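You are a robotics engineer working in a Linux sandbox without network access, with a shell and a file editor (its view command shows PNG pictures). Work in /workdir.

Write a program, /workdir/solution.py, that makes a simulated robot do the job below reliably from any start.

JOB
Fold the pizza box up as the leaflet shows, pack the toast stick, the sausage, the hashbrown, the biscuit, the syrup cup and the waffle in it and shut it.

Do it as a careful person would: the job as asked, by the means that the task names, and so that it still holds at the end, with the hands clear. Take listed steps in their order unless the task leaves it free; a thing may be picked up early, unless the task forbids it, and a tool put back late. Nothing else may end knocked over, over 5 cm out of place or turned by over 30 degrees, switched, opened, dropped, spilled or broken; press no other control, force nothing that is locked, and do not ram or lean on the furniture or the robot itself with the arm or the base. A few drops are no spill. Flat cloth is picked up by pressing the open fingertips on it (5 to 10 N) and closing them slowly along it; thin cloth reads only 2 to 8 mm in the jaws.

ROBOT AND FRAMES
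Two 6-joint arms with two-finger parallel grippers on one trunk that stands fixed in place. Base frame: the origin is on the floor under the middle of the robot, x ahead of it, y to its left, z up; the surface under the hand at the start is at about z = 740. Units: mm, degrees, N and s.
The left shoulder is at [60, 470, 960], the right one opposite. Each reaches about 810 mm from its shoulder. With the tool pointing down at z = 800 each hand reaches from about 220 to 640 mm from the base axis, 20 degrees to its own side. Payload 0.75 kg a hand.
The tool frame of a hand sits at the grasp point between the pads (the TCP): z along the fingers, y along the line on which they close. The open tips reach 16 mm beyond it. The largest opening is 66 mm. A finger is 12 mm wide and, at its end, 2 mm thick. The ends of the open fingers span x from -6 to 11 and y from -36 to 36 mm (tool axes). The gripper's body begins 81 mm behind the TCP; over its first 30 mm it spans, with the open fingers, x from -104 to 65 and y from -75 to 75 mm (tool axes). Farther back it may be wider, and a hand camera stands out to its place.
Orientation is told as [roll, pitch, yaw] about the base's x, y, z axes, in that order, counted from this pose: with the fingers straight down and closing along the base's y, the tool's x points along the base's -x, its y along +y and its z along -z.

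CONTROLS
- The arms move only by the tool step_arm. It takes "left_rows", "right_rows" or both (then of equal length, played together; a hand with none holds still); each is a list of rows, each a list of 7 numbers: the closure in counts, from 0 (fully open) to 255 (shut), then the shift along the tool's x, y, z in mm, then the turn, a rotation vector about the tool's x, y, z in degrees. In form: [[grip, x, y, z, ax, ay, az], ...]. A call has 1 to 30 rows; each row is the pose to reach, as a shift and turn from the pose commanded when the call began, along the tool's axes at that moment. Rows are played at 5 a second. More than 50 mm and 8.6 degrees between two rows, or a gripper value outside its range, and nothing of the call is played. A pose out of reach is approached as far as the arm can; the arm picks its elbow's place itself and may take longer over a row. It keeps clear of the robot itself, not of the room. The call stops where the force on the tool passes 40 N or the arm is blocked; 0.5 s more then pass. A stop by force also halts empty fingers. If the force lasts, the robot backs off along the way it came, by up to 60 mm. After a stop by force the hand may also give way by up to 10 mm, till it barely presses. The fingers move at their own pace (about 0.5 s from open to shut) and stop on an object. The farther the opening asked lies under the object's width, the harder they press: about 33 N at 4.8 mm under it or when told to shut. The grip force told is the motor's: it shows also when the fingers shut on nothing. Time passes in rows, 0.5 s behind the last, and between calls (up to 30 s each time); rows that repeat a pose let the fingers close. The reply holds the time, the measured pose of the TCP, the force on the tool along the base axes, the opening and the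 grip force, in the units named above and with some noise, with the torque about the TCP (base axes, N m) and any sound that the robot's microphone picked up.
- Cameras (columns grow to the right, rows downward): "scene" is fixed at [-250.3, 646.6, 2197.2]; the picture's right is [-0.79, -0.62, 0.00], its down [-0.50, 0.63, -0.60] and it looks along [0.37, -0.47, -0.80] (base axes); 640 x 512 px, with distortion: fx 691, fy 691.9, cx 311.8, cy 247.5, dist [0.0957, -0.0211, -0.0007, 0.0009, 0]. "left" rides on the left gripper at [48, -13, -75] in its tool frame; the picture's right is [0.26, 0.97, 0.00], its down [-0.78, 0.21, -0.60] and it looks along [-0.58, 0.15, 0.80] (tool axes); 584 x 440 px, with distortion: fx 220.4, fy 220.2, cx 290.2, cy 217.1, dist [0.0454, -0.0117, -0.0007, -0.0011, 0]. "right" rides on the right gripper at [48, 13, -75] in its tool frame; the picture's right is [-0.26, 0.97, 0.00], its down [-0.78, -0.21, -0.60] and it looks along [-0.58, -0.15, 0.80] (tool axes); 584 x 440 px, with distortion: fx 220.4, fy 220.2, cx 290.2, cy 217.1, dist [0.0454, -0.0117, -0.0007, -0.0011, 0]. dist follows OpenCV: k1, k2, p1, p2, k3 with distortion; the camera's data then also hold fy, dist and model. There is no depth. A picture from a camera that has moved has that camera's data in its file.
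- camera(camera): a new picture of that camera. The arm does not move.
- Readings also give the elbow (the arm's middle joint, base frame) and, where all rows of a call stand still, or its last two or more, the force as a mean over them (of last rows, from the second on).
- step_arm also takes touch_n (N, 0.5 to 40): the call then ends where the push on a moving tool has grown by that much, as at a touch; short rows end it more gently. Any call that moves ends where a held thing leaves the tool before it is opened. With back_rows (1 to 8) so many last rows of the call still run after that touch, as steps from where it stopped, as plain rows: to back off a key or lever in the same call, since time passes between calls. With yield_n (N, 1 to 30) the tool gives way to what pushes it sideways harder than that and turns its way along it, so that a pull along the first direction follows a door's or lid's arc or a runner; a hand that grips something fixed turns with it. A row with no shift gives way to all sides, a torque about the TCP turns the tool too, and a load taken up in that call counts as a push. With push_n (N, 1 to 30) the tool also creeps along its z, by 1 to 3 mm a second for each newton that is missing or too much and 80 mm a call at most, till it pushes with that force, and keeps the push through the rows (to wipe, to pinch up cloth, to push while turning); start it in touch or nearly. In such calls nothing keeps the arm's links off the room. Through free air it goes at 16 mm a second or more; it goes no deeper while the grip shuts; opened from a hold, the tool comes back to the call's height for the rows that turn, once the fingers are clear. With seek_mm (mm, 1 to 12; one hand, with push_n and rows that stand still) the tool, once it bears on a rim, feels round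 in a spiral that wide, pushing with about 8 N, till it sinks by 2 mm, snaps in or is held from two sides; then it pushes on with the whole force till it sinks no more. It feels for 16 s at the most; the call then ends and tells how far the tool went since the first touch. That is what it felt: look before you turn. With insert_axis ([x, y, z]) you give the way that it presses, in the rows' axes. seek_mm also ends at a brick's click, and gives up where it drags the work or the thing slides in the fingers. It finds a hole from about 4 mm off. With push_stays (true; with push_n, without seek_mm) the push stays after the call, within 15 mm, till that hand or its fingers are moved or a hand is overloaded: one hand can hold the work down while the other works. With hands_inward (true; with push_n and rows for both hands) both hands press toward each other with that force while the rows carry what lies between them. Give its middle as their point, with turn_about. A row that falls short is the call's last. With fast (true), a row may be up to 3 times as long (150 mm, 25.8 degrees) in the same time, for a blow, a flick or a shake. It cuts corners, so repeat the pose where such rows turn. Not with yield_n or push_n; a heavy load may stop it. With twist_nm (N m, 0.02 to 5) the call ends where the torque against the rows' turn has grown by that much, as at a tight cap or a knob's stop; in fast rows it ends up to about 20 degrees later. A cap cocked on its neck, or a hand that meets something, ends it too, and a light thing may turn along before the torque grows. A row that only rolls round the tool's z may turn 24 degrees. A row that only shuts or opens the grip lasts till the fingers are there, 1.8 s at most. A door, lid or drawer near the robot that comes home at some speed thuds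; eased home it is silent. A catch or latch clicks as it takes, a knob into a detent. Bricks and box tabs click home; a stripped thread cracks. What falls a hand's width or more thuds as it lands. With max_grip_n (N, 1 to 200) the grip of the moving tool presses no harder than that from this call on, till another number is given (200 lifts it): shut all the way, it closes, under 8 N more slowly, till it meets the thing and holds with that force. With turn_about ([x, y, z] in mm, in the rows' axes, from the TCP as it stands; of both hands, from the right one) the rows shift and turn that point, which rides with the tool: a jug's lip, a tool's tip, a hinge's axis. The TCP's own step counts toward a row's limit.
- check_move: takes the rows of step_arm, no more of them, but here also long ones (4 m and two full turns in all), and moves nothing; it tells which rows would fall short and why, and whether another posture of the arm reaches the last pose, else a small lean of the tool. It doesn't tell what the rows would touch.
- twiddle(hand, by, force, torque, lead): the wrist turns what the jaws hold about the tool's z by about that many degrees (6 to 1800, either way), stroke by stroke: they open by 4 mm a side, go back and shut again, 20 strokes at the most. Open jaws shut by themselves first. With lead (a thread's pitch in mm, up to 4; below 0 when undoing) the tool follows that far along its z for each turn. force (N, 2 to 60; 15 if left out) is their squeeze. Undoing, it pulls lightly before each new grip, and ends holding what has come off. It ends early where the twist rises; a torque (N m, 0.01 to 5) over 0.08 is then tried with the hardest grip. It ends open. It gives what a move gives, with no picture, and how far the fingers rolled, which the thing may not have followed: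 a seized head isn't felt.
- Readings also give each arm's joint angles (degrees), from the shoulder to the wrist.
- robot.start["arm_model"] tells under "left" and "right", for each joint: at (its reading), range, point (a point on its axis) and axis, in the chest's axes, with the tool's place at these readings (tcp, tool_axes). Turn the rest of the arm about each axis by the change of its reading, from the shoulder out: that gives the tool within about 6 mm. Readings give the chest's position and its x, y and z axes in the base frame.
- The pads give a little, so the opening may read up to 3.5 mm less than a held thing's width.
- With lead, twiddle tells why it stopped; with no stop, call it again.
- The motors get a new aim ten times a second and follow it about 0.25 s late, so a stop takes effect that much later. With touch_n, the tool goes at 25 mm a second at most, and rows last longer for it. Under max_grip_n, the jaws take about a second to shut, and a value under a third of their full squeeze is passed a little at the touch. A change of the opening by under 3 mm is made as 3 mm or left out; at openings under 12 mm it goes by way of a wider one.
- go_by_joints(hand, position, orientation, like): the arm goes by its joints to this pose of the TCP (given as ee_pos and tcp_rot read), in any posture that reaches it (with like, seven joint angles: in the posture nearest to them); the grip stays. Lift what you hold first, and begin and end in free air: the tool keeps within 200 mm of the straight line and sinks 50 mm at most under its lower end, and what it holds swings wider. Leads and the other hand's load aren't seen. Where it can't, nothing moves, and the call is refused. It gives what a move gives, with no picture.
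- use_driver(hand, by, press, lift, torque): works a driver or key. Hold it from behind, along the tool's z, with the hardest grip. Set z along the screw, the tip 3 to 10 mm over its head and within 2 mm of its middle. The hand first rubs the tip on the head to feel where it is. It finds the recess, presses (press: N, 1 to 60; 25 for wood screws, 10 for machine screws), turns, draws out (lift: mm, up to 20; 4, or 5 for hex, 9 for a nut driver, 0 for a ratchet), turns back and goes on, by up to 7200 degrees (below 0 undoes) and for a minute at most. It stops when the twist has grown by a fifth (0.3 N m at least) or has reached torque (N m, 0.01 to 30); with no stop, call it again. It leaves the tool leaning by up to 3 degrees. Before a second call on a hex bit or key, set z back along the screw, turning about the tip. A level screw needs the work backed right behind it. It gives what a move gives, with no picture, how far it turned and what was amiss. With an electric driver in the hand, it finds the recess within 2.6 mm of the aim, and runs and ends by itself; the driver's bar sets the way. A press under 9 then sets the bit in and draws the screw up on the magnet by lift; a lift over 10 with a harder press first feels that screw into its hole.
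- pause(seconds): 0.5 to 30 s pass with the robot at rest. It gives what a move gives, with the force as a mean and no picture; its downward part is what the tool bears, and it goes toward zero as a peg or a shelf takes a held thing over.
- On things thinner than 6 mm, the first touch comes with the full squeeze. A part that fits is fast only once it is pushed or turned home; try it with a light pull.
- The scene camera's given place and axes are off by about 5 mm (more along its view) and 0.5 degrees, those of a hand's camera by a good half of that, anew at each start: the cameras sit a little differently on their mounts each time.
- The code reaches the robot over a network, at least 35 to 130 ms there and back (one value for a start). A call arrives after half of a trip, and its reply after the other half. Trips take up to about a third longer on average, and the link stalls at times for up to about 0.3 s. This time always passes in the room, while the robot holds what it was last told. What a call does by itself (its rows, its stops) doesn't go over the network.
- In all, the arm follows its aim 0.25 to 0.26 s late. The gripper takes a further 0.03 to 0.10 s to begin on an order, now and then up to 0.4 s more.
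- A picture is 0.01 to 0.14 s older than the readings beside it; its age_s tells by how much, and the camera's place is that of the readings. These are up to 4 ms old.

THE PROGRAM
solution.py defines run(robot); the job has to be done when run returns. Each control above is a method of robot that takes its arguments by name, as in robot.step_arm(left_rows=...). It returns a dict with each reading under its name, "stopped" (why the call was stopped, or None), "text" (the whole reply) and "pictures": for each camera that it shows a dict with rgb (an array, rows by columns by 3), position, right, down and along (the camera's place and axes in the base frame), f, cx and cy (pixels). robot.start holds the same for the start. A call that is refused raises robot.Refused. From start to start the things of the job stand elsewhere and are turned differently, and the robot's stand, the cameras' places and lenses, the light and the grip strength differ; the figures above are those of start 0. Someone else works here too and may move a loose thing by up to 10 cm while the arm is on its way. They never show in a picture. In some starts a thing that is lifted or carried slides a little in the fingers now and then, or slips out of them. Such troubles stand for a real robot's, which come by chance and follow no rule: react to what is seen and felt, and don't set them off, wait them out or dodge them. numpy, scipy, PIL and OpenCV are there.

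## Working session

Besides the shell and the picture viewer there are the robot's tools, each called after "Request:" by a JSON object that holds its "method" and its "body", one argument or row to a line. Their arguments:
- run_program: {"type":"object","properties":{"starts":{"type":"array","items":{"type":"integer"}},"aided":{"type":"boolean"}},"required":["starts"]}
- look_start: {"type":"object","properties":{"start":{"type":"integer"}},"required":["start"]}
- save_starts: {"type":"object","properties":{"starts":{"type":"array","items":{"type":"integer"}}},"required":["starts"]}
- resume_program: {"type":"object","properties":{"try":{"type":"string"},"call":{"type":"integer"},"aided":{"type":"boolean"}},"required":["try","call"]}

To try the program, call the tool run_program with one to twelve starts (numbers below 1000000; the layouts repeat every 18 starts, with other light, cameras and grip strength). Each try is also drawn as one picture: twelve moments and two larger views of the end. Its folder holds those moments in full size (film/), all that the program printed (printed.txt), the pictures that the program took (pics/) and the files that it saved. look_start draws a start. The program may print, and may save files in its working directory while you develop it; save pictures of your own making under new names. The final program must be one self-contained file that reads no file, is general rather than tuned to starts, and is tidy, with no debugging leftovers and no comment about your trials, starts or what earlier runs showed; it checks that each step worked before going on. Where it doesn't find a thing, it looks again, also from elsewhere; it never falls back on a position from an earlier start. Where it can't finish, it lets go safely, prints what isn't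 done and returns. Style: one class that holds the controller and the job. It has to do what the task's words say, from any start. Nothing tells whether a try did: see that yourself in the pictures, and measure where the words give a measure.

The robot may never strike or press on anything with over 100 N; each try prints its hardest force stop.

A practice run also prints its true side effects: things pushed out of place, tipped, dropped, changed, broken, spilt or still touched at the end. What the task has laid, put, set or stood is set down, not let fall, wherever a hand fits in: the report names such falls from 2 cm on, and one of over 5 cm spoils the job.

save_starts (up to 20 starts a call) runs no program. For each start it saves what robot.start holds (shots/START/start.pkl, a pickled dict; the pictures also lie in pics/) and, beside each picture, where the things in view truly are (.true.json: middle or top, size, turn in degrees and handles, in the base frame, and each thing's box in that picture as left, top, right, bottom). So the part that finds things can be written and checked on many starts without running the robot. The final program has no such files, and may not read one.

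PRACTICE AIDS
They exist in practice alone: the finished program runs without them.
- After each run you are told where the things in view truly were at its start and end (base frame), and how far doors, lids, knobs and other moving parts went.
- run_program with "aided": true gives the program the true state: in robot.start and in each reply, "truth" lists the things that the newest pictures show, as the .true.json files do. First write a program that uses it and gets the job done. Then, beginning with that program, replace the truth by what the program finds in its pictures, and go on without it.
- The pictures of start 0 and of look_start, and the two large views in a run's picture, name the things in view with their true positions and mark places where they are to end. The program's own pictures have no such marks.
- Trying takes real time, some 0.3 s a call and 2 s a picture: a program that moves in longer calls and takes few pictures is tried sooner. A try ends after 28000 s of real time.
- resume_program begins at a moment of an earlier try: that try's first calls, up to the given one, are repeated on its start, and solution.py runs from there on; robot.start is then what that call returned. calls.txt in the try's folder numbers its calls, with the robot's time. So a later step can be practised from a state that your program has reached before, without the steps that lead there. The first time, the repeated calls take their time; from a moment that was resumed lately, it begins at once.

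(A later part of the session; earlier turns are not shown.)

```bash
cd /workdir; cat src/e_walls.py
```

```text
    # ------------------------------------------------------------------ the front wall

    def outside(self, sense, slant, y, z, lean, width):
        """The left hand's pose with its outer fingertip there, leaning out over the front wall and along it."""
        axes = turn(self.way(-lean, 0, 0)) @ turn(self.way(0, -slant, 0))
        across, along = axes @ self.way(0, 1, 0), axes @ -Z
        return (self.at(0, y, z) - across * width / 2,
                np.array([np.cross(across * sense, along), across * sense, along]).T, width)

    def holding_floor(self, height=0.0):
        """The right hand's pose with both fingertips on the back of the floor."""
        return self.at(0, -62, CARD + 1.5 + height), self.tool((0, 0.4, -1), (-1, 0, 0)), 56.0

    def front_cost(self, spot):
        """The cost of working on the front wall with the left hand, while the right one holds the floor."""
        wall = spot(0, 101.5)
        ahead, toward = spot(0, 102.5) - wall, SHOULDER["left"][:2] - wall
        reach = np.linalg.norm(toward, axis=1)
        bearing = np.degrees(np.arctan2(ahead[:, 0] * toward[:, 1] - ahead[:, 1] * toward[:, 0], (ahead * toward).sum(1)))
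        return (0.4 * excess(reach - 540) + 2 * excess(reach - 690) + 1.2 * excess(np.abs(bearing - 35) - 8)
                + 2 * excess(BEAM + 105 - np.minimum(wall[:, 0], spot(0, -100)[:, 0] + 10))
                + 3 * excess(15 - on_map(self.room, spot(0, 175))) + 3 * excess(25 - on_map(self.support, spot(0, 165))))

    def survey_left(self):
        """Learns how the left hand and its camera sit, from views of the box's front."""
        toward = (self.at(0, 100, 0) - SHOULDER["left"]) * [1, 1, 0]
        out, pictures = unit(toward), []
        for back, side, lean, yaw, height in ((150, 0, 10, 0, 170), (110, 50, 30, 60, 160), (110, -10, 30, -60, 160),
                                              (50, 20, 38, -90, 150), (50, 20, 38, 90, 150)):
            tip = SHOULDER["left"] + out * min(np.linalg.norm(toward) - back, 560 + 3.3 * lean) + np.cross(Z, out) * side
            tool = turn(np.cross(out, Z) * lean) @ turn(Z * (np.degrees(np.arctan2(out[1], out[0])) + yaw)) @ DOWN
            self.travel("left", vec(max(tip[0], BEAM + 130), tip[1], TABLE + height), tool, height=0)
            pictures.append(self.shoot("left"))
        self.calibrate(pictures)

    def fold_front(self):
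        """The left hand raises the front wall and bends the inner wall over the ears, while the right one holds the floor."""
        raised = int(self.state[FOLD["front"]] > 35)

        def arc(radius, angle):
            a = np.radians(angle)
            return 101.5 + radius * np.cos(a), 1.5 + radius * np.sin(a), np.interp(angle, [15, 85], [33 + 21 * raised, 54]), OPEN

        rise = [arc(*place) for place in ((49, 16), (48, 32), (47, 46), (45, 60), (44, 72), (43, 82), (42, 88))][raised:]
        way_in = [(y, z, *rise[0][2:]) for y, z in (
            ((185, 70), (165, 48)) if raised else ((200, 85), (190, 36), (176, 17), (165, 8)))]

        def cost(sense, slant):
            steps = way_in + [(158, 1, 33, OPEN), (140, 72, 33, 0)] * (not raised) + rise + [(103, 40, 52, 20), (150, 80, 50, 50)]
            return (self.strain("left", [self.outside(sense, slant, *step) for step in steps], margin=1.5)
                    + abs(slant) / 2 + excess(BEAM + 105 + 1.7 * slant - self.at(0, 100, 0)[0]) / 2)

        sense, slant = min(product((1, -1), range(-16, 25, 4)), key=lambda way: cost(*way))
        self.log("front", sense, slant, cost(sense, slant))
        if cost(sense, slant) == np.inf:
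            raise Failed("the left hand can't reach the front wall")

        def outside(y, z, lean, width):
            return self.outside(sense, slant, y, z + self.table_felt, lean, width)

        def fingertip():
            """The outer fingertip's y and z."""
            return self.local(self.fingertips("left", sense)[1])[1:] - [0, self.table_felt]

        def go(step, inward=0.0, down=0.0, speed=4):
            self.state[BOX][:2] = (self.pose("right")[0] - held)[:2]
            self.move("left", (*outside(*step), self.way(0, -inward, -down)), speed=speed)
            self.tell(f"go {np.round(step)} {fingertip()}", "left")

        self.travel("left", *outside(*way_in[0]))
        with suppress(Failed):
            self.look("left")
        self.travel("right", *self.holding_floor(12))
        self.settle("right")
        self.press("right", self.holding_floor(), 18)
        held = self.pose("right")[0] - self.at(0, 0, 0)
        if self.state[FOLD["front"]] < 14:
            self.lift_front(outside)
        self.move("left", outside(*way_in[1]), speed=10)
        self.settle("left")
        if not raised:
            self.move("left", *[outside(*step) for step in way_in[2:]], speed=6)
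            self.press("left", outside(158, 1.2, 33, OPEN), 7)
            self.tell(f"under {fingertip()}", "left")
            if np.abs(fingertip() - [158, 1.2]).max() > 11:
                raise Failed("the left hand doesn't get under the front wall")
            self.table_felt += fingertip()[1] - 1.2
        self.assume("front", 46, 11)
        for step in rise:
            go(step)
            self.strive("left")
        self.effort["left"][:] = 0
        for y in range(101, 84, -3):
            go((y, *rise[-1][1:]), 5)
            resistance = vec(*self.reading["left_contact_force"]) @ self.way(0, 1, 0)
            if resistance > 5.5:
                break
        else:
            raise Failed("the front wall isn't up")
        for name, angle in (("front", 52), ("top", 20), ("inner", 66)):
            self.assume(name, angle, 9)
        wall = fingertip()[0] + min(0.4 * (resistance - 5), 3)
        self.squeeze, down = 15.0, 0.0
        for width in (OPEN, 54, 45, 37, 30, 24, 20):
            go((wall, 41, 52, width), 3, down, speed=2)
            down = np.clip(down + 0.7 * (fingertip()[1] - 41) + 1.5, 0, 12)
        if self.opening("left") > 34 or abs(fingertip()[0] - wall) > 9:
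            raise Failed("the inner wall doesn't bend over")
        self.latch_front(outside, fingertip)

    def lift_front(self, outside):
        """Lifts the front wall by a light grip on the inner wall, so that a gap for a fingertip stays under it."""
        rotation, shift = panel_poses(self.state)["inner"]

        def pose(along, angle, width):
            """With the tip that far up the inner wall, and the front wall at that angle."""
            arm = self.local(rotation @ vec(0, 161.4 + along, CARD / 2) + shift) - vec(0, 101.5, CARD / 2)
            arm = turn(X * excess(angle - self.state[FOLD["front"]])) @ arm * (1 + angle / 800)
            _, y, z = vec(0, 101.5, CARD / 2) + arm + turn(X * -33) @ Y * width / 2
            return outside(y, z, 33, width)

        self.move("left", pose(72, 0, 38), speed=12)
        self.settle("left")
        self.move("left", pose(30, 0, 38), speed=7)
        self.squeeze = 5.0
        self.grip("left", 0, rows=6)
        self.tell("inner held", "left")
        if not 0.8 < self.opening("left") < 12:
            raise Failed("the inner wall isn't between the fingers")
        self.move("left", *[pose(30, angle, 0) for angle in range(6, 43, 6)], speed=5)
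        self.tell("lifted", "left")
        self.call("pause", seconds=8)
        self.move("left", pose(30, 32, 0), pose(30, 22, 0), pose(30, 20, 30), speed=5)
        self.tell("lift free", "left")
        self.squeeze = 200.0
        self.assume("front", 18, 7)

    def latch_front(self, outside, fingertip):
        """The right hand pushes the inner wall's foot to the slots; the left one presses it down till its tabs click.

        The left hand holds the wall near its top: a hold lower down would tip the box over.
        """
        wall = fingertip()[0]

        def pushing(y, z):
            return self.pushing(-X, 0, fingertip()[0] - 103 + y, z, 42, 44.0)

        def push(foot, outward, down):
            self.play({"right": self.track("right", [(*pushing(*foot), self.way(0, outward, -outward / 3))], 4, least=3),
                       "left": self.track("left", [(*outside(wall, 41, 52, 20), self.way(0, -3 - outward, -down))], 4, least=3)})
            self.tell(f"push {foot} {outward}"); self.tell(f"press {down} {fingertip()}", "left")

        self.move("left", (*outside(wall, 41, 52, 20), self.way(0, -3, -11)))
        self.mark("clamped")
        self.move("right", self.holding_floor(4), speed=3)
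        self.move("right", self.holding_floor(70), pushing(56, 84), speed=14)
        self.settle("right", tries=2)
        for foot, outward in (((58, 58), 0), ((60, 40), 1), ((68, 30), 3), ((77, 23), 5), ((85, 19), 7), ((93, 17), 7)):
            push(foot, outward, 10)
        self.squeeze = 200.0
        for outward in (7, 10, 13):
            for down in range(12, 46, 3):
                push((93, 17), outward, down)
                if self.clicks or np.linalg.norm(self.reading["left_contact_force"]) > 31:
                    break
            self.call("pause", seconds=3 if self.clicks else HOLD)
            push((93, 17), outward, 8)
            if self.clicks:
                break
        push((78, 22), 0, 4)
        self.move("right", pushing(26, 62), speed=14)
        y, z = fingertip()
        self.move("left", outside(y + 2, z, 52, 29), outside(y + 5, z, 52, 45), speed=1.5)
        self.tell("loose", "left")
        self.move("left", outside(150, 80, 50, 50), speed=12)
        if not self.clicks:
            raise Failed("the front wall's tabs aren't in their slots")

    # ------------------------------------------------------------------ the lid

    def lid_pose(self, back, lid):
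        """The lid's rotation and shift with the back wall and the lid folded that far."""
        state = self.state.copy()
        state[LID] = back, lid
        return panel_poses(state)["lid"]

    def back_cost(self, spot):
        """The cost of holding the tray with the left hand while the right one works on the lid. The box keeps off
        the robot's frame even when it slides forward in being shut."""
        reach = np.linalg.norm(spot(0, 20) - SHOULDER["left"][:2], axis=1)
        return (0.3 * excess(reach - 580) + 2 * excess(reach - 690) + 2 * excess(BEAM + 110 - spot(0, 20)[:, 0])
                + 1.5 * excess(np.linalg.norm(spot(-150, 150) - SHOULDER["right"][:2], axis=1) - 570)
                + 3 * excess(90 - on_map(self.support, spot(0, 0)))
                + 5 * excess(BEAM - 8 - np.min([spot(x, y)[:, 0] for x in (-100, 100) for y in (-105, 135)], 0))
                + self.upright_cost(spot(88, -80), 0) + self.upright_cost(spot(-88, -80), 90)
                + np.minimum(*(self.upright_cost(spot(s * 92, 65), 90) + self.upright_cost(spot(s * 92, -330), 80)
                               for s in (1, -1))))

    def pin_tray(self):
        """The left hand presses both fingertips on the floor or, where it can't reach that, on the front wall's top."""
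        def pose(sense, place, lean, yaw, height=0.0):
            return (self.at(*place) + Z * height,
                    turn(Z * yaw) @ turn(self.way(-lean, 0, 0)) @ self.tool(-Z, X * sense), OPEN)

        def cost(way):
            strain = self.strain("left", [pose(*way, 70), pose(*way)])
            if strain == np.inf:
                return strain
            middles, radii = arm_balls("left", inverse("left", *pose(*way)[:2]), OPEN)
            gap = min(clearance(middles[6:], radii[6:], walls), (middles[:, 2] - radii)[12:].min() - TABLE - 22)
            rear = (self.local(middles)[:, 1] - radii)[12:17].min()  # the right hand works behind this
            return strain + 3 * excess(9 - gap) + 2 * excess(5 - rear) + abs(way[3]) / 10 + way[1][1] / 5 + 1.6 * way[1][2]

        walls = self.solids(["front", "inner", *SIDES])
        way = min([*product((1, -1), product((-20, 0, 20), (22, 34, 46), [CARD + 2]), (22, 30, 38), range(-30, 31, 10)),
                   *product((1, -1), [(0, 98, 58)], (25, 35, 45), (-5, 0, 5))], key=cost)
        self.log("pin tray", way)
        self.travel("left", *pose(*way, 12))
        self.settle("left")
        self.press("left", pose(*way), 20 if way[1][2] < 10 else 12)
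        return partial(pose, *way)

    def tuck_ear(self, side):
        """Squeezes a back ear toward its side wall, so that it no longer sticks out over the back wall."""
        s = SIDES[side]

        def pose(sense, angle, radius, height=0.0):
            cos, sin = np.cos(np.radians(angle)), np.sin(np.radians(angle))
            behind = self.at(s * (96.5 - radius * sin + 3 * cos), -98 - radius * cos - 3 * sin, 12 + height)
            outside = self.at(s * np.interp(angle, [80, 160], [120, 108]), -57, 12 + height)
            return self.spanning(behind + unit(outside - behind) * min(np.linalg.norm(outside - behind), OPEN),
                                 behind, -Z, sense)

        sweep = ((45, 24), (80, 27), (110, 31), (135, 35), (163, 38))
        pose = partial(pose, min((1, -1), key=lambda sense: self.strain("right", [pose(sense, *step) for step in sweep])))
        self.travel("right", *pose(*sweep[0], 55))
        self.settle("right")
        self.move("right", pose(*sweep[0]), speed=9)
        self.peek("behind ear")
        self.squeeze = 15.0
        self.move("right", *[pose(*step) for step in sweep[1:]], speed=5)
        self.peek("tucked")
        self.call("pause", seconds=HOLD)
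        self.move("right", *[pose(*step) for step in sweep[-2:0:-1]], speed=8)
        self.move("right", pose(*sweep[1], 60), speed=20)
        self.peek("ear free")
        self.state[FOLD[side + " back ear"]] = 92

    def raise_back(self):
        """Takes a wing between the fingers and bends first the back wall and then the lid, so that the lid stays up."""
        def pose(s, sense, along, back, lid, width=0.0, height=0.0):
            rotation, shift = self.lid_pose(back, lid)
            return (rotation @ vec(s * 90.5, along, 22 + height) + shift,
                    rotation @ turn(X * 45) @ turn(Y * -3 * s) @ turn(Z * 90 * sense) @ DOWN, width)

        start = self.state[LID]
        up = list(np.linspace(start + [8, 3], (86, 3), 9))
        over = list(np.linspace(up[-1], (34, 58), 6)[1:])
        cost, way = min((self.strain("right", [pose(*way, *angles) for angles in [start] + up + over]) + way[2] / 3, way)
                        for way in product((1, -1), (1, -1), (-262, -230)))
        self.log("wing", way, cost - way[2] / 3)
        if cost == np.inf:
            raise Failed("the right hand can't reach the wings")
        pose = partial(pose, *way)
        self.travel("right", *pose(*start, 40, 45))
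        self.settle("right")
        self.move("right", pose(*start, 40), speed=12)
        self.squeeze = 14.0
        self.grip("right", 0, rows=5)
        self.peek("wing held")
        if not 0.8 < self.opening() < 5:
            raise Failed("the wing isn't between the fingers")
        self.expect_lid(35, 30)
        for swing in (up, over):
            for angles in swing:
                self.move("right", pose(*angles), speed=8)
                self.strive("right")
            self.call("pause", seconds=HOLD)
        self.move("right", pose(40, 40), pose(42, 26), speed=8)
        self.peek("lowered")
        self.grip("right", 30, rows=2)
        self.peek("let go")
        tip, tool, _ = pose(42, 26)
        self.move("right", (tip - tool[:, 2] * 70, tool), speed=15)
        self.peek("lid free")

    def lid_angle(self):
        """How far the lid has turned from the table; it is shut at 180."""
        return self.state[FOLD["back"]] + self.state[FOLD["lid"]]

    def expect_lid(self, back, lid):
        self.state[LID] = back, lid
        self.forget(LID, [5, 15])
        self.forget(BOX, [6, 6, 2])

    def pushing(self, closing, yaw, y, z, lean, width=0.0):
        """A hand's pose with its tip there, leaning back from it and then turned by a yaw."""
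        return self.at(0, y, z), turn(Z * yaw) @ turn(self.way(lean, 0, 0)) @ self.tool(-Z, closing), width

    @staticmethod
    def straddling(rear, along, slope):
        """The y, z, lean and opening of a hand that has one fingertip at a place behind the upright back wall
        and the other that far along the lid, which has that slope."""
        front = vec(-101.5, 57.2) + turn(Z * slope)[:2, :2] @ (along, CARD / 2)
        run, rise = front - rear
        return *(front + rear) / 2, np.degrees(np.arctan2(rise, run)), np.hypot(run, rise)

    def push_lid(self, speed, **poses):
        """Takes the lid one step on; tells whether it gave way, as it does unless it is caught on something."""
        tracks = {hand: self.track(hand, [pose], speed) for hand, pose in poses.items()}
        rows = max(map(len, tracks.values()))
        self.play({hand: self.track(hand, [pose], speed, least=rows) for hand, pose in poses.items()})
        miss = np.linalg.norm(self.pose("right")[0] - poses["right"][0])
        self.peek(f"push {self.local(poses['right'][0])[1:]} miss {miss:.1f}", "left")
        return miss < 4.5 or np.linalg.norm(self.reading["right_contact_force"]) < 10

    def shut_lid(self):
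        """The right hand pushes the lid over and down, while the left one tucks the flap in behind the front wall.

        The push begins at the lid's crease and sets the back wall upright first: else the wings catch on the back ears.
        Then one finger stays behind the back wall, since the box would slide away from the push on the flap.
        """
        rotation, shift = self.lid_pose(*self.state[LID])
        _, rear, top = self.local(rotation @ vec(0, -346, 0) + shift)
        arc = [(-101.5 - 66 * np.cos(np.radians(a)), 1.5 + 66 * np.sin(np.radians(a)), np.interp(a, [45, 92], [60, 42]))
               for a in np.linspace(np.clip(self.state[FOLD["back"]] + 10, 33, 70), 93, 6)]
        approach = [(min(rear, arc[0][0]) - 40, 80, arc[0][2]), (arc[0][0] - 22, arc[0][1] + 2, arc[0][2])]
        over = arc + [self.straddling(*step) for step in (
            ((-112, 52), 35, 42), ((-107, 47), 52, 32), ((-104, 47), 57, 22))]
        down = [self.straddling((-104, 47), 57, slope) for slope in (15, 9, 4)]
        home = [self.straddling((-109, 66), 57, 4), (6, 69, 20), (8, 55, 20)]
        tuck = [(138, 142), (105, 138), (94, 120), (83, 102), (83, 80), (84, 66), (89, 66)]
        ways = [(closing, yaw) for closing in (Y, -Y) for yaw in range(-30, 16, 15)]
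        pushing = partial(self.pushing, *min(ways, key=lambda way: abs(way[1]) / 2 + self.strain(
            "right", [self.pushing(*way, *step) for step in approach + over + home], alone=True)))
        closing, yaw, lean = min(product((Y, -Y), range(-45, 46, 15), (-48, -40)), key=lambda way: abs(way[1]) / 3 + way[2] + self.strain(
            "left", [self.pushing(*way[:2], *place, way[2]) for place in tuck + [(105, 32)]], alone=True))
        guiding = partial(self.pushing, closing, yaw, lean=lean)
        self.log("shut", pushing.args, closing, yaw, lean, self.lid_angle(), self.strain("right", [pushing(*step) for step in approach + over + down], alone=True), self.strain("left", [guiding(*place) for place in tuck + [(105, 32)]], alone=True))
        self.squeeze = 10.0
        self.travel("left", *guiding(*tuck[0]))
        with suppress(Failed):
            self.sight_tray(self.shoot("left"))
        self.move("left", guiding(130, 60), guiding(116, 32), speed=14)
        self.settle("left")
        self.move("left", guiding(106, 32), speed=4)
        self.travel("right", *pushing(*approach[0]), height=TABLE + min(top, 200) + 40)
        self.move("right", pushing(*approach[1]), speed=10)
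        self.settle("right", tries=2)
        self.peek("behind", "left")
        self.expect_lid(80, 60)
        if not all(self.push_lid(6, right=pushing(*step)) for step in over):
            raise Failed("the lid is caught")
        self.move("left", guiding(135, 45), guiding(*tuck[0]), guiding(*tuck[1]), speed=14)
        for hand in HANDS:
            self.settle(hand, tries=2)
        self.snap("left", "before")
        self.move("left", guiding(*tuck[2]), speed=4)
        for depth in (0, 6, 12):
            guides = [guiding(y - depth, z) for y, z in tuck[3:]]
            self.push_lid(4, right=pushing(*over[-1]), left=guides[0])
            self.settle("left", tries=2)
            self.snap("scene", "tucked"); self.tell("tucked", "left")
            if all(self.push_lid(3, right=pushing(*step), left=guide) for step, guide in zip(down, guides[1:])):
                break
        else:
            raise Failed("the flap is caught on the front wall")
        self.snap("left", "in")
        self.move("left", guiding(110, 76), guiding(140, 110), speed=8)
        self.peek("left off", "left")
        self.move("right", pushing(*home[0]), pushing(*home[1]), speed=6)
        self.peek("slid", "left")
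        self.press("right", pushing(*home[2]), 6)
        self.peek("pressed", "left")
        self.call("pause", seconds=HOLD)
        self.move("right", pushing(8, 70, 20), speed=3)
        self.peek("eased", "left")
        self.move("right", pushing(-20, 160, 20), speed=15)
        self.peek("released", "left")
        self.expect_lid(88, 91)
        self.state[BOX][:2] += self.way(0, 8, 0)[:2]
        self.forget(BOX, [9, 9, 2])
```

```bash
cd /workdir; cat src/c_wplace.py src/x_job.py
```

```text
    # ------------------------------------------------------------------ finding the box and moving it

    def look(self, camera="right", least=16):
        self.observe(self.shoot(camera), least)

    def angle(self, name):
        """A fold's angle; 0 while it is in doubt."""
        return self.state[FOLD[name]] * (self.covariance[FOLD[name], FOLD[name]] < 7 ** 2)

    def disturb(self, name, angle):
        """Notes that a panel is being worked on, and should end at about that angle."""
        self.assume(name, angle, 11)
        self.forget(BOX, [5, 5, 2])
        for other in CREASES:
            self.forget(FOLD[other], 3 * (self.state[FOLD[other]] > 20) * (name in family(other)))

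    def park(self, hand, spot=0):
        if np.linalg.norm(self.pose(hand)[0] - PARKING[hand][spot]) > 30:
            self.travel(hand, PARKING[hand][spot], DOWN, OPEN)

    def step_aside(self, rank=0):
        """Parks the hands where their arms hide least of the box from the scene camera, or at the next best places."""
        rays = unit(self.edge_points(self.state, EDGE_PLACE)[::6] - self.eye)
        for hand in HANDS:
            arms = [arm_balls(hand, inverse(hand, place, DOWN), OPEN) for place in PARKING[hand]]
            hidden = [(np.linalg.norm(np.cross(middles[:, None] - self.eye, rays), axis=-1) < radii[:, None] + 15).any(0).mean()
                      for middles, radii in arms]
            self.park(hand, np.argsort(hidden + 0.1 * np.arange(len(arms)))[rank % len(arms)])

    @staticmethod
    def handy(tip):
        """The nearest place to this one at which the upright right hand can hover."""
        radial = (tip - SHOULDER["right"]) * [1, 1, 0]
        return tip + X * excess(BEAM + 115 - tip[0]) - unit(radial) * excess(np.linalg.norm(radial) - 520)

    def view(self, point, heading):
        """Brings the right hand near a point of the box's frame, with its camera turned about that way."""
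        tip = self.handy(self.at(*point))
        tools = (turn(Z * (self.state[BOX][2] + heading + extra)) @ DOWN for extra in (0, 20, -20, 40, -40))
        tool = next((tool for tool in tools if self.reaches("right", tip, tool, 6)), DOWN)
        self.travel("right", tip, tool, OPEN)

    def relocate(self):
        """Finds the box anew; the right hand's camera has the first look while the lid lies flat. Where no picture
        shows much of the box, less will do."""
        flat, pictures = self.state[FOLD["back"]] < 15, {}
        self.park("left")
        self.forget(BOX, [40, 40, 12])
        for rank in (None, 0, 1, 2) if flat else (0, 1, None, 2):
            if rank is None:
                self.view((10, -80, 210 if flat else 260), 0)
            else:
                self.step_aside(rank)
            pictures[rank] = self.shoot("right" if rank is None else "scene")
            with suppress(Failed):
                return self.observe(pictures[rank], 55 if rank is None else 90)
        for least, rank in product((55, 36), (None, 0, 1, 2)):
            with suppress(Failed):
                return self.observe(pictures[rank], least)
        raise Failed("the box can't be found")

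    def best_place(self, costs, bother):
        """Among poses of the box, the one at which one of these ways of doing a step costs least.

        A cost is a function of `spot`, which tells where a point of the box lies in each pose; moving the box
        at all costs `bother`.
        Returns the pose, the side wall by which to move the box there, and the best way's index.
        """
        walls = [side for side in SIDES if self.angle(side) > 66]
        steps = np.arange(-20, 21) * 12.0
        moves = np.stack(np.meshgrid(steps, steps, np.arange(-10, 11) * 6.0 if walls else [0.0]), -1).reshape(-1, 3)
        moving = moves.any(1)

        def spot(x, y, share=1.0):
            poses = self.state[BOX] + moves * share
            cos, sin = np.cos(np.radians(poses[:, 2])), np.sin(np.radians(poses[:, 2]))
            return poses[:, :2] + np.stack([cos * x - sin * y, sin * x + cos * y], -1)

        edges = self.local(self.edge_points(self.state, EDGE_PLACE))
        front, standing = max(edges[:, 1].max(), 104) + 2, edges[edges[:, 2] > 15][::6, :2]
        rim = np.concatenate([np.linspace(a, b, 8) for s in (1, -1) for a, b in (
            ((0, front), (s * 95, front)), ((s * 95, front), (s * 150, min(front - 45, 150))),
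            ((s * 150, min(front - 45, 150)), (s * 150, -100)), ((s * 150, -100), (s * 136, -325)),
            ((s * 136, -325), (s * 40, -395)))])
        gaps = np.array([[on_map(self.room, spot(*point, share)) for point in rim] for share in (0.25, 0.5, 0.75, 1)])
        room, least = gaps[-1].min(0), np.minimum(gaps[-1][:, ~moving] - 3, 9)
        total = (3 * moving * excess(18 - room) + 30 * excess(least - gaps).max((0, 1))
                 + sum(10 * (np.linalg.norm(spot(0, 0) - place, axis=1) < 25) for place in self.failed_at)
                 + 3 * excess(60 - np.minimum(*(on_map(self.support, spot(0, y)) for y in (0, -160))))
                 + excess(110 - np.min([spot(*point)[:, 0] for point in rim[::4]], 0))
                 + 3 * excess(BEAM - 15 - np.min([spot(*point)[:, 0] for point in [(0, 0), *standing]], 0))
                 + 1.5 * excess(np.abs(wrap(self.state[BOX][2] + moves[:, 2] + 8)) - 52)
                 + bother * moving + 0.04 * np.linalg.norm(moves * [1, 1, 3], axis=1))
        handles = np.array([self.upright_cost(spot(SIDES[side] * 99, -30), 90) + self.upright_cost(
            spot(SIDES[side] * 99, -30, 0), 90) for side in walls] or [0 * total])
        ways = np.array([cost(spot) for cost in costs])
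        total += handles.min(0) * moving + ways.min(0)
        best = total.argmin()
        self.log("place", moves[best], round(total[best]), round(ways[:, best].min()), "now", round(total[~moving][0]), "room", round(room[best]))
        return self.state[BOX] + moves[best], walls and walls[handles[:, best].argmin()], ways[:, best].argmin()

    @staticmethod
    def upright_cost(places, span):
        """The cost of working at these places with the right hand upright, when it is that wide."""
        reach = np.linalg.norm(places - SHOULDER["right"][:2], axis=-1)
        return 2 * (excess(BEAM + span - places[:, 0]) + excess(reach - 555) + excess(250 - reach))

    def crease_cost(self, name, along, spot):
        """The cost of raising a panel there. The arm is stiffest across its own plane, and a push
        within that plane changes the force on the pin."""
        _, point, axis, _ = PANELS[name]
        origin, axis, out = point + np.abs(axis[:2]) * along, axis[:2], np.cross(Z, axis)[:2]
        radial = spot(*origin) - SHOULDER["right"][:2]
        reach = np.linalg.norm(radial, axis=1)
        cosine = np.clip((radial * (spot(*origin + out) - spot(*origin))).sum(1) / reach, -1, 1)
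        angle = np.degrees(np.arccos(cosine))
        margin = np.minimum(
            np.interp(angle, [0, 15, 30, 45, 105, 120, 135, 180], [450, 490, 525, 535, 500, 450, 410, 395]) - reach,
            reach - np.interp(angle, [0, 30, 60, 120, 180], [320, 260, 220, 230, 300]))
        nearest = np.min([spot(*origin + out * a + axis * b)[:, 0] for a, b in (
            (105, 30), (105, -30), (25, 110), (25, -110), (-150, 60), (-150, -60))], 0)
        return (22000 * np.abs(cosine) / reach + 2 * excess(20 - margin) + 2 * excess(BEAM + 5 - nearest)
                + 3 * excess(20 - on_map(self.support, spot(*origin + out * 60))))

    def make_room(self, *costs):
        """Slides the box to where one of these ways of doing a step is easiest; tells which."""
        for count in range(4):
            goal, wall, way = self.best_place(costs, 16 + 14 * count)
            if count == 3 or np.array_equal(goal, self.state[BOX]):
                return way
            if wall:
                self.shift(wall, goal)
            else:
                self.drag(goal)
            self.relocate()

    def drag(self, goal):
        """Presses both fingertips on the middle of the flat blank and slides it to a place."""
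        way = vec(*(goal - self.state[BOX])[:2], 0)
        start, tool = self.at(0, -85, CARD), self.tool(-Z, Y)
        self.travel("right", start + Z * 10, tool, OPEN)
        self.press("right", (start, tool, OPEN), 7)
        before = self.pose("right")[0]
        self.bear("right", [(start + way * 1.15, tool, OPEN)], unit(way) * 2.5 - Z * 7, speed=8, rows=7)
        self.state[BOX][:2] += 0.87 * (self.pose("right")[0] - before)[:2]
        self.move("right", (self.pose("right")[0] + Z * 10, tool), speed=5)

    def shift(self, side, goal):
        """Takes a side wall between the fingers and slides the box to a pose."""
        start = self.state[BOX].copy()

        def pose(place, height, sense, width):
            axes = turn(Z * place[2])
            return (vec(*place[:2], TABLE + height) + axes @ vec(SIDES[side] * 99, -30, 0),
                    axes @ turn(Z * 90 * sense) @ DOWN, width)

        sense = min((1, -1), key=lambda sense: self.strain("right", [pose(p, 28, sense, 0) for p in (start, goal)]))
        self.travel("right", *pose(start, 28, sense, 50))
        self.squeeze = 200.0
        self.grip("right", 0, rows=2)
        if not 0.8 < self.opening() < 5:
            self.disturb(side, 60)
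            raise Failed("the side wall isn't between the fingers")
        before = self.pose("right")
        count = 1 + int(abs(goal[2] - start[2]) / 4)
        self.move("right", *[pose(start + (goal - start) * k / count, 29, sense, 0) for k in range(1, count + 1)],
                  speed=16)
        after = self.pose("right")
        yaw = turn_of(after[1] @ before[1].T)[2]
        self.state[BOX] = [*(after[0] + turn(Z * yaw) @ (self.at(0, 0, 0) - before[0]))[:2], start[2] + yaw]
        self.grip("right", 50, rows=2)
        self.squared.add(side)
        if self.angle(side) < 86:
            self.assume(side, 86, 2)

    # ------------------------------------------------------------------ the job

    def get_ready(self):
        """Finds the blank and the board and maps the table, from pictures with the arms in three places."""
        for hand in HANDS:
            self.anchor(hand)
        pictures = [self.shoot("scene")]
        self.eye = pictures[0]["position"]
        for spots in ((0, 1), (0, 0)):
            self.play({hand: self.track(hand, [(PARKING[hand][spot], DOWN)], 45) for hand, spot in zip(HANDS, spots)})
            pictures.append(self.shoot("scene"))
        _, self.state[BOX], best = max(((*self.find_blank(picture), picture) for picture in pictures), key=lambda found: found[0])
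        self.forget(BOX, [15, 15, 3])
        self.learn_colours(pictures)
        self.observe(best)
        self.find_board(pictures[-1])
        self.map_table(pictures)

    def survey_right(self):
        """Learns how the right hand and its camera sit, from views of the blank."""
        pictures = []
        for (x, y, z), along, yaw in (((-20, -300, 130), (0, 0, -1), 10), ((-20, -200, 130), (0, -0.3, -1), 80),
                                      ((-50, -60, 130), (0.3, 0, -1), 0), ((0, -60, 130), (0, 0.3, -1), -70),
                                      ((-90, -120, 70), (0, 0, -1), 90)):
            tip = self.at(x, y, z)
            self.travel("right", tip + X * excess(BEAM + 110 - tip[0]), self.tool(along, turn(Z * yaw) @ Y), height=0)
            pictures.append(self.shoot("right"))
        self.calibrate(pictures)

    def fold_sides(self):
        self.fold_all(self.stand_up, self.crease_cost, [(side, along) for side in SIDES for along in (-60, 0, 65)])

    def fold_ears(self):
        self.relocate()
        self.fold_all(self.fold_ear, self.ear_cost, [
            (f"{side} {end} ear", (s, e)) for side, s in SIDES.items() for end, e in (("front", 1), ("back", -1))])

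    def fold_front_wall(self):
        self.fold_all(self.stand_up, self.crease_cost, [("inner", 0)])
        self.attempt(self.close_front, tries=7)
        self.attempt(self.relocate, tries=2)

    def close_front(self):
        for side, s in SIDES.items():
            if side not in self.squared:
                self.make_room(lambda spot: self.upright_cost(spot(s * 99, -30), 90))
            if side not in self.squared:
                self.shift(side, self.state[BOX].copy())
                self.relocate()
        self.make_room(self.front_cost)
        self.park("right")
        if "left" not in self.surveyed:
            self.survey_left()
        self.mark("ready")
        try:
            self.fold_front()
        except Failed:
            if not self.clicks:
                raise
            self.let_go()
        for name, angle in TRAY.items():
            self.assume(name, angle, FIXED)

    def fold_wings(self):
        self.fold_all(self.stand_up, self.crease_cost,
                      [(side + " wing", along) for side in SIDES for along in (-225, -265, -305)])
        self.fold_all(self.stand_up, self.crease_cost, [("flap", 0)])

    def fold_back(self):
        self.make_room(self.back_cost)
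        self.travel("right", self.at(0, -200, 150 + 130 * (self.lid_angle() > 15)), self.tool(-Z, Y))
        pinning = self.pin_tray()
        if self.lid_angle() < 15:
            for side in SIDES:
                self.tuck_ear(side)
        self.raise_back()
        self.move("left", pinning(8), speed=4)
        self.move("left", pinning(75), speed=20)
        self.relocate()
        if self.lid_angle() < 35:
            raise Failed("the lid doesn't stay up")

    def shut(self):
        self.park("right")
        self.shut_lid()
        self.park("left")
        self.view((0, -225, 120), 105)  # from low behind, a lid that gapes shows against the table
        self.look(least=40)
        self.park("right")
        if self.lid_angle() < 172 or self.covariance[np.ix_(LID, LID)].sum() > 4 ** 2:
            raise Failed("the lid doesn't stay shut")

    def run(self):
        """Does the steps in turn; where one can't be done, says what is left."""
        steps = [("finding the blank", self.get_ready),
                 ("looking at the blank", partial(self.attempt, self.survey_right, tries=2)),
                 ("folding the side walls", self.fold_sides),
                 ("folding the ears", self.fold_ears),
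                 ("folding the front wall", self.fold_front_wall),
                 ("folding the wings and the flap", self.fold_wings),
                 ("raising the back wall and the lid", partial(self.attempt, self.fold_back, tries=3)),
                 ("packing the foods", self.pack),
                 ("shutting the lid", partial(self.attempt, self.shut, tries=3))]
        for count, (_, step) in enumerate(steps):
            if count < getattr(self, "stage", 0): continue  # dev
            try:
                step()
                self.stage = count + 1; self.mark(f"stage{count + 1}")
            except Exception as trouble:
                self.log(traceback.format_exc())
                with suppress(Failed, self.robot.Refused):
                    self.let_go()
                print(f"Stopped because {trouble}. Not done: " + ", ".join(name for name, _ in steps[count:]) + ".")
                return
        print("The box is folded, packed and shut.")
```

```bash
cd /workdir; cat src/d_fold.py
```

```text
    # ------------------------------------------------------------------ folding

    def fingertips(self, hand, sense):
        """Where the pinning fingertip and the working one are."""
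        tip, tool = self.pose(hand)
        half = tool[:, 1] * sense * self.opening(hand) / 2
        return tip - half, tip + half

    @staticmethod
    def spanning(pinning, working, down, sense):
        """The pose and opening with the fingertips at two points and the fingers about along `down`."""
        across = unit(working - pinning)
        along = unit(down - across * (down @ across))
        return ((pinning + working) / 2, np.array([np.cross(across * sense, along), across * sense, along]).T,
                np.linalg.norm(working - pinning))

    def crease(self, name, along):
        """A crease that lies on the table, with the hand's easiest way of standing astride it."""
        parent, (x, y), axis, _ = PANELS[name]
        y -= 3.4 * (name == "inner")
        origin, out = self.at(*vec(x, y, 0) + np.abs(axis) * along), self.way(*np.cross(Z, axis))
        tilts = (0, 10, -10, 18, -18) if self.angle(name) > FLAT else (0,)
        walled = name in ("inner", "flap")  # the gripper's body leans over the side walls or the wings
        aside = np.cross(Z, out) * 19 * walled
        options = [Crease(origin + aside * sense, out, sense, tilt, lean)
                   for sense in (1, -1) for tilt in tilts for lean in ((34, 24) if walled else (STEEPEST, 36, 24))]
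        return min(options, key=lambda crease: abs(crease.tilt) / 3 - 4 * crease.lean + self.strain(
            "right", [self.astride(crease, 5, CARD, lean, 50) for lean in np.linspace(-5, crease.lean, 7)]))

    @staticmethod
    def astride(crease, inset, height, lean, width):
        """The pose with one fingertip that far inside a crease and that high, the other outside it."""
        lean = turn(np.cross(crease.out, Z) * lean)
        across, along = lean @ crease.out, lean @ turn(crease.out * crease.tilt) @ -Z
        side = np.cross(across * crease.sense, along)
        lift = TIP_THICKNESS * max(across[2], 0) + TIP_WIDTH / 2 * abs(side[2])
        return (crease.origin - crease.out * inset + Z * (height + lift) + across * width / 2,
                np.array([side, across * crease.sense, along]).T, width)

    def inset(self, crease):
        """How far inside the crease the pinning fingertip is."""
        return (crease.origin - self.fingertips("right", crease.sense)[0]) @ crease.out

    def pin(self, crease, inset):
        """Feels for the table with one fingertip and pins the card with the other; returns the lean at
        which the first just clears the table."""
        low = OPEN * np.sin(np.radians(5))
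        self.press("right", self.astride(crease, inset, low, -5, OPEN), 12)
        table = self.fingertips("right", crease.sense)[1][2]
        self.bear("right", [self.astride(crease, inset, CARD, lean, OPEN) for lean in (-2.6, 0)], -Z * PIN)
        card = self.fingertips("right", crease.sense)[0][2]
        self.tell(f"table {table - TABLE:.2f} card {card - table:.2f}")
        return np.degrees((table + 0.6 - card) / (OPEN - 4))

    def pinned(self, crease, inset, steps, push=PIN, pull=0.0, tighter=0.0, speed=7.0):
        """With one fingertip pressed on the card, goes through these leans and openings. A pull inward
        takes the squeeze off that fingertip, so that it doesn't slide."""
        self.bear("right", [(*self.astride(crease, inset, CARD, lean, width)[:2], width - tighter)
                            for lean, width in steps], -Z * push - crease.out * pull, speed)

    def follow(self, crease, inset):
        """The crease as it lies to the pinning fingertip, wherever that has slid to."""
        shift = (self.fingertips("right", crease.sense)[0] + crease.out * inset - crease.origin) * [1, 1, 0]
        self.force["right"][:2] = self.load["right"][:2]
        return crease._replace(origin=crease.origin + shift)

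    def pinch(self, crease, inset, lean, span, length, push):
        """Shuts the jaws from that span on; tells whether they stop at the panel's edge. A steep
        panel doesn't stop them: it rises along the outer finger."""
        while span > inset + 0.35 * length:
            self.pinned(crease, inset, [(lean, span - 5 * (lean > 20))] * 2, push, pull=2, tighter=10, speed=60)
            self.tell(f"pinch {span:.1f} inset {self.inset(crease):.1f}")
            if self.opening() > span - 8:
                return True
            span = self.opening() - 1
        return False

    def roll(self, crease, inset, leans, length, push):
        """The outer fingertip, which holds the panel's edge, lifts it as the hand rolls over the pinning one."""
        held = self.opening()
        angle = np.arccos(min((held - inset) / length, 1))
        ahead = angle + np.arcsin(inset / length * np.sin(np.radians(leans)))
        spans = held + length * (np.cos(ahead) - np.cos(angle)) - inset * (1 - np.cos(np.radians(leans)))
        steps = list(zip(leans, spans))
        for part, force in ((steps[:-9], push), (steps[-9:-5], PIN + 3), (steps[-5:], PIN + 1)):
            self.pinned(crease, inset, part, min(push, force), pull=2, tighter=10, speed=60)
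        self.peek(f"rolled {leans[-1]:.0f} {spans[-1]:.1f} inset {self.inset(crease):.1f}")

    def raise_panel(self, name, crease, panel):
        """Takes a low panel's edge with one fingertip and rolls it up; tells if it got so steep that it could be leant over."""
        angle, length = self.angle(name), panel.length
        inset, level = min(OPEN - 4 - length * np.cos(np.radians(angle)), 16), -1.5
        self.move("right", self.astride(crease, inset, 12, level if angle > FLAT else -5, OPEN), speed=15)
        self.settle("right")
        if angle > FLAT:
            self.press("right", self.astride(crease, inset, CARD, level, OPEN), PIN)
            self.squeeze, push = 8.5, PIN + 2
        else:
            level = self.pin(crease, inset) - 0.4  # the fingertip holds best at the very foot of the edge
            self.squeeze, push = 13.0, PIN + 9
            self.pinned(crease, inset, [(level, OPEN)] * 2, push)
        inset = self.inset(crease)
        self.disturb(name, angle + panel.gain)
        self.state[BOX][:2] -= 4 * crease.out[:2]
        lean, steep = level, True
        if self.pinch(crease, inset, level, inset + length * np.cos(np.radians(angle)), length, push):
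            lean = crease.lean
            start = [level + 1, level + 3] if angle > FLAT else np.linspace(level + 0.3, 1, 5)
            self.roll(crease, inset, np.r_[start, np.linspace(3.5, lean, 12)], length, push)
            steep = angle > 15 and not self.pinch(crease, inset, lean, self.opening() - 1, length, PIN)
        leant = steep and angle > 15
        if leant:
            self.squeeze = 12.0
            self.pinned(crease, inset, [(max(lean, 20), inset + 6), (crease.lean, 0.67 * inset + 2)], 12,
                        tighter=6, speed=4)
            self.peek("leant")
            self.assume(name, panel.leant, 11)
            self.pinned(crease, inset, [(crease.lean * 0.65, inset + 12), (0, inset + 32)], 8, speed=7)
        else:
            self.pinned(crease, inset, [(max(lean - 5, level), (self.opening() + OPEN) / 2),
                                        (max(lean - 12, level), OPEN), (level, OPEN)], 11, speed=60)
        return self.follow(crease, inset), leant

    @staticmethod
    def reaching(inset, angle):
        """The lean and opening that put the outer fingertip on a panel that stands at that angle."""
        a, radius = np.radians(angle), 0.7 * inset
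        out = inset + TIP_THICKNESS + radius * np.cos(a) + CARD / 2 * np.sin(a)
        up = radius * np.sin(a) - CARD / 2 * (1 + np.cos(a))
        return np.degrees(np.arctan2(up, out)), np.hypot(out, up) - TIP_THICKNESS

    def flatten(self, name, crease, length, last):
        """Pins the card as far inside a raised panel as the jaws span, and holds the panel bent over to an angle."""
        inset = min(length + 4, OPEN - length * np.cos(np.radians(self.state[FOLD[name]])) - 6)
        self.move("right", self.astride(crease, inset, 60, -1, OPEN), self.astride(crease, inset, 8, -1, OPEN), speed=15)
        self.settle("right")
        self.press("right", self.astride(crease, inset, CARD, -1, OPEN), PIN + 7)
        inset = self.inset(crease)
        self.disturb(name, lasting(last, HOLD) - 4)
        sweep = [self.reaching(inset, angle) for angle in np.linspace(85, last, 7)]
        self.squeeze = 15.0
        self.pinned(crease, inset, sweep, PIN + 2, pull=2, speed=6)
        self.peek(f"swept {last:.0f} inset {inset:.1f} {self.inset(crease):.1f}")
        if self.inset(crease) < inset - 9:  # the pin has slipped, and the box has been drawn in under it
            self.state[BOX][:2] -= 12 * crease.out[:2]
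            self.forget(BOX, [14, 14, 2])
        self.call("pause", seconds=HOLD)
        self.pinned(crease, inset, sweep[-2::-1] + [(0, OPEN)], 8, speed=6)
        return self.follow(crease, inset)

    def stand_up(self, name, along):
        """Raises a flat panel and bends it over so far that it springs back to about upright."""
        panel = STANDING[name.split()[-1]]
        bend, sweeps, leant, angles = panel.bend, 0, False, []
        for count in range(14):
            inset = 18 + 1.3 * excess(self.state[FOLD[name]] - 38)  # so that the camera sees the panel's inner face
            try:
                if count:
                    tip, tool, _ = self.astride(self.crease(name, along), (inset + 45) * (inset > 25), 150, 0, OPEN)
                    self.travel("right", self.handy(tip), tool, OPEN, height=TABLE + 62)
                    self.look()
                self.travel("right", *self.astride(self.crease(name, along), inset, 62, 0, OPEN),
                            height=TABLE + (62 if count else 110))
                self.look()
            except Failed:
                self.relocate()
                self.travel("right", *self.astride(self.crease(name, along), inset, 62, 0, OPEN))
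            angle, crease = self.angle(name), self.crease(name, along)
            self.log("crease", name, along, crease.sense, crease.tilt, crease.lean, round(angle))
            if sweeps and angle >= panel.least or (sweeps > 2 or leant and not bend) and (
                    self.state[FOLD[name]] >= panel.least - 4 * sweeps):
                return
            angles.append(self.state[FOLD[name]])
            if count > 2 and angles[-1] < angles[-4] + 5:
                break
            if self.state[FOLD[name]] < 50 or not bend:
                crease, leant = self.raise_panel(name, crease, panel)
            else:
                bend = min(bend + 8 * bool(sweeps and angle), 172)
                crease, sweeps = self.flatten(name, crease, panel.length, bend), sweeps + 1
            inset, width = self.inset(crease), self.width["right"]
            self.move("right", self.astride(crease, inset, 8, 0, width),
                      self.astride(crease, inset + (OPEN - width) / 2, 14, 0, OPEN), speed=15)
        raise Failed(f"the {name} panel doesn't stand")

    def retreat(self, hand):
        """Stops pressing, lets go, turns the hand upright over its lower fingertip and lifts it clear."""
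        self.squeeze = 200.0
        tip, tool = self.pose(hand)
        self.aim[hand], self.effort[hand], self.width[hand] = self.joints(hand), np.zeros(6), self.opening(hand)
        half = tool[:, 1] * np.copysign(0.5, tool[2, 1])
        lower, wide = tip - half * self.opening(hand) + Z * 4, np.clip(self.opening(hand) + 15, 30, OPEN)
        upright = turn(unit(np.cross(tool[:, 2], -Z)) * max(np.degrees(np.arccos(-tool[2, 2])) - 8, 0))
        if not self.reaches(hand, tip + Z * 95, upright @ tool, 2):
            upright = np.eye(3)
        self.move(hand, (tip + Z, tool), (tip + Z * 2.5, tool), (tip + Z * 4, tool), (lower + half * wide, tool, wide),
                  speed=4)
        tip = lower + upright @ half * wide
        self.move(hand, (tip, upright @ tool), (tip + Z * excess(TABLE + 95 - tip[2]), upright @ tool), speed=20)

    def withdraw(self, hand):
        """Lets go and draws the hand back along its fingers."""
        tip, tool = self.pose(hand)
        self.aim[hand], self.effort[hand] = self.joints(hand), np.zeros(6)
        width = min(self.opening(hand) + 25 * (self.opening(hand) > 0.8), OPEN)
        self.move(hand, (tip, tool, width))
        if self.reaches(hand, tip - tool[:, 2] * 65, tool, 1):
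            self.move(hand, (tip - tool[:, 2] * 65, tool), speed=12)

    def let_go(self):
        """Frees both hands from whatever they hold or touch. A hand that is blocked tries again after the other."""
        free = {hand for hand in HANDS if np.linalg.norm(self.pose(hand)[0] - PARKING[hand], axis=1).min() < 30}
        for hand in ("right", "left") * 2:
            tip, tool = self.pose(hand)
            self.trim[hand] = np.zeros(6)
            if hand not in free:
                with suppress(Failed, self.robot.Refused):
                    if hand == "right" and tip[2] < TABLE + 65 and abs(tool[2, 1]) > 0.25:
                        self.retreat(hand)
                    else:
                        self.withdraw(hand)
                    free.add(hand)

    def attempt(self, step, *arguments, tries=6):
        """Does a step; where it goes wrong, lets go, finds the box anew and tries again."""
        self.failed_at = []
        for count in range(tries):
            try:
                if count:
                    self.relocate()
                return step(*arguments)
            except (Failed, self.robot.Refused) as trouble:
                self.log("RETRY", step.__name__, trouble)
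                self.let_go()
                self.failed_at.append(self.state[BOX][:2].copy())
                if count == tries - 1:
                    raise

    def fold_all(self, fold, cost, ways):
        """Folds some panels, the easiest first; a way is a panel's name and where to work on it."""
        tries = dict.fromkeys(ways, 0)

        def price(way, spot):
            return cost(*way, spot) + 12 * tries[way]

        def fold_easiest():
            way = list(tries)[self.make_room(*[partial(price, way) for way in tries])]
            tries[way] += 1
            fold(*way)
            return way[0]

        while tries:
            done = self.attempt(fold_easiest)
            tries = {way: count for way, count in tries.items() if way[0] != done}
            self.mark(done.replace(" ", "_"))

    def ear_cost(self, name, corner, spot):
        pin = spot(corner[0] * 76, corner[1] * 60)
        return self.upright_cost(pin, 140) + 5 * excess(40 - on_map(self.support, pin))

    def fold_ear(self, name, corner):
        """One fingertip pins the floor near the corner while the hand turns and shuts the ear against it.

        The other fingertip leads its finger: a push at the ear's top would lean the wall in and run the ear aground.
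        """
        s, e = corner

        def pose(sense, heading, width, height=0.0):
            cos, sin = np.cos(np.radians(heading)), np.sin(np.radians(heading))
            pinning = self.at(s * 79, e * 63, CARD + height)
            lead = np.interp(heading, [-20, 25, 60], [0.24, 0, -0.33]) * self.way(-s * cos, -e * sin, 0)
            return self.spanning(pinning, pinning + unit(self.way(-s * sin, e * cos, 0.07)) * width, lead - Z, sense)

        sweep = ((-53, OPEN), (-22, 61), (-3, 55), (19, 39), (37, 23), (51, 11), (63, CARD + 2))
        pose = partial(pose, min((1, -1), key=lambda sense: self.strain("right", [pose(sense, *step) for step in sweep])))
        self.travel("right", *pose(*sweep[0], 62))
        self.settle("right", tries=2)
        self.move("right", pose(*sweep[0], 8), speed=14)
        self.press("right", pose(*sweep[0]), PIN + 1)
        self.disturb(name, 85)
        self.state[FOLD[PANELS[name][0]]], yaw = 77, self.state[BOX][2]
        self.squared.discard(PANELS[name][0])
        self.squeeze = 20.0
        self.bear("right", [pose(*step) for step in sweep[1:]], -Z * PIN)
        self.bear("right", [pose(*sweep[-1])] * 3, -Z * 6)
        self.peek("ear over")
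        self.call("pause", seconds=HOLD)
        self.squeeze = 8.0
        self.bear("right", [pose(48, 30), pose(30, OPEN)], -Z * 8, speed=9)
        self.peek("ear free")
        self.move("right", pose(30, OPEN, 10), pose(30, OPEN, 70), speed=25)
        self.relocate()
        if self.state[FOLD[name]] < 50 or abs(self.state[BOX][2] - yaw) > 8:
            raise Failed(f"the {name} isn't folded in")
        self.assume(name, 85, 4)
```

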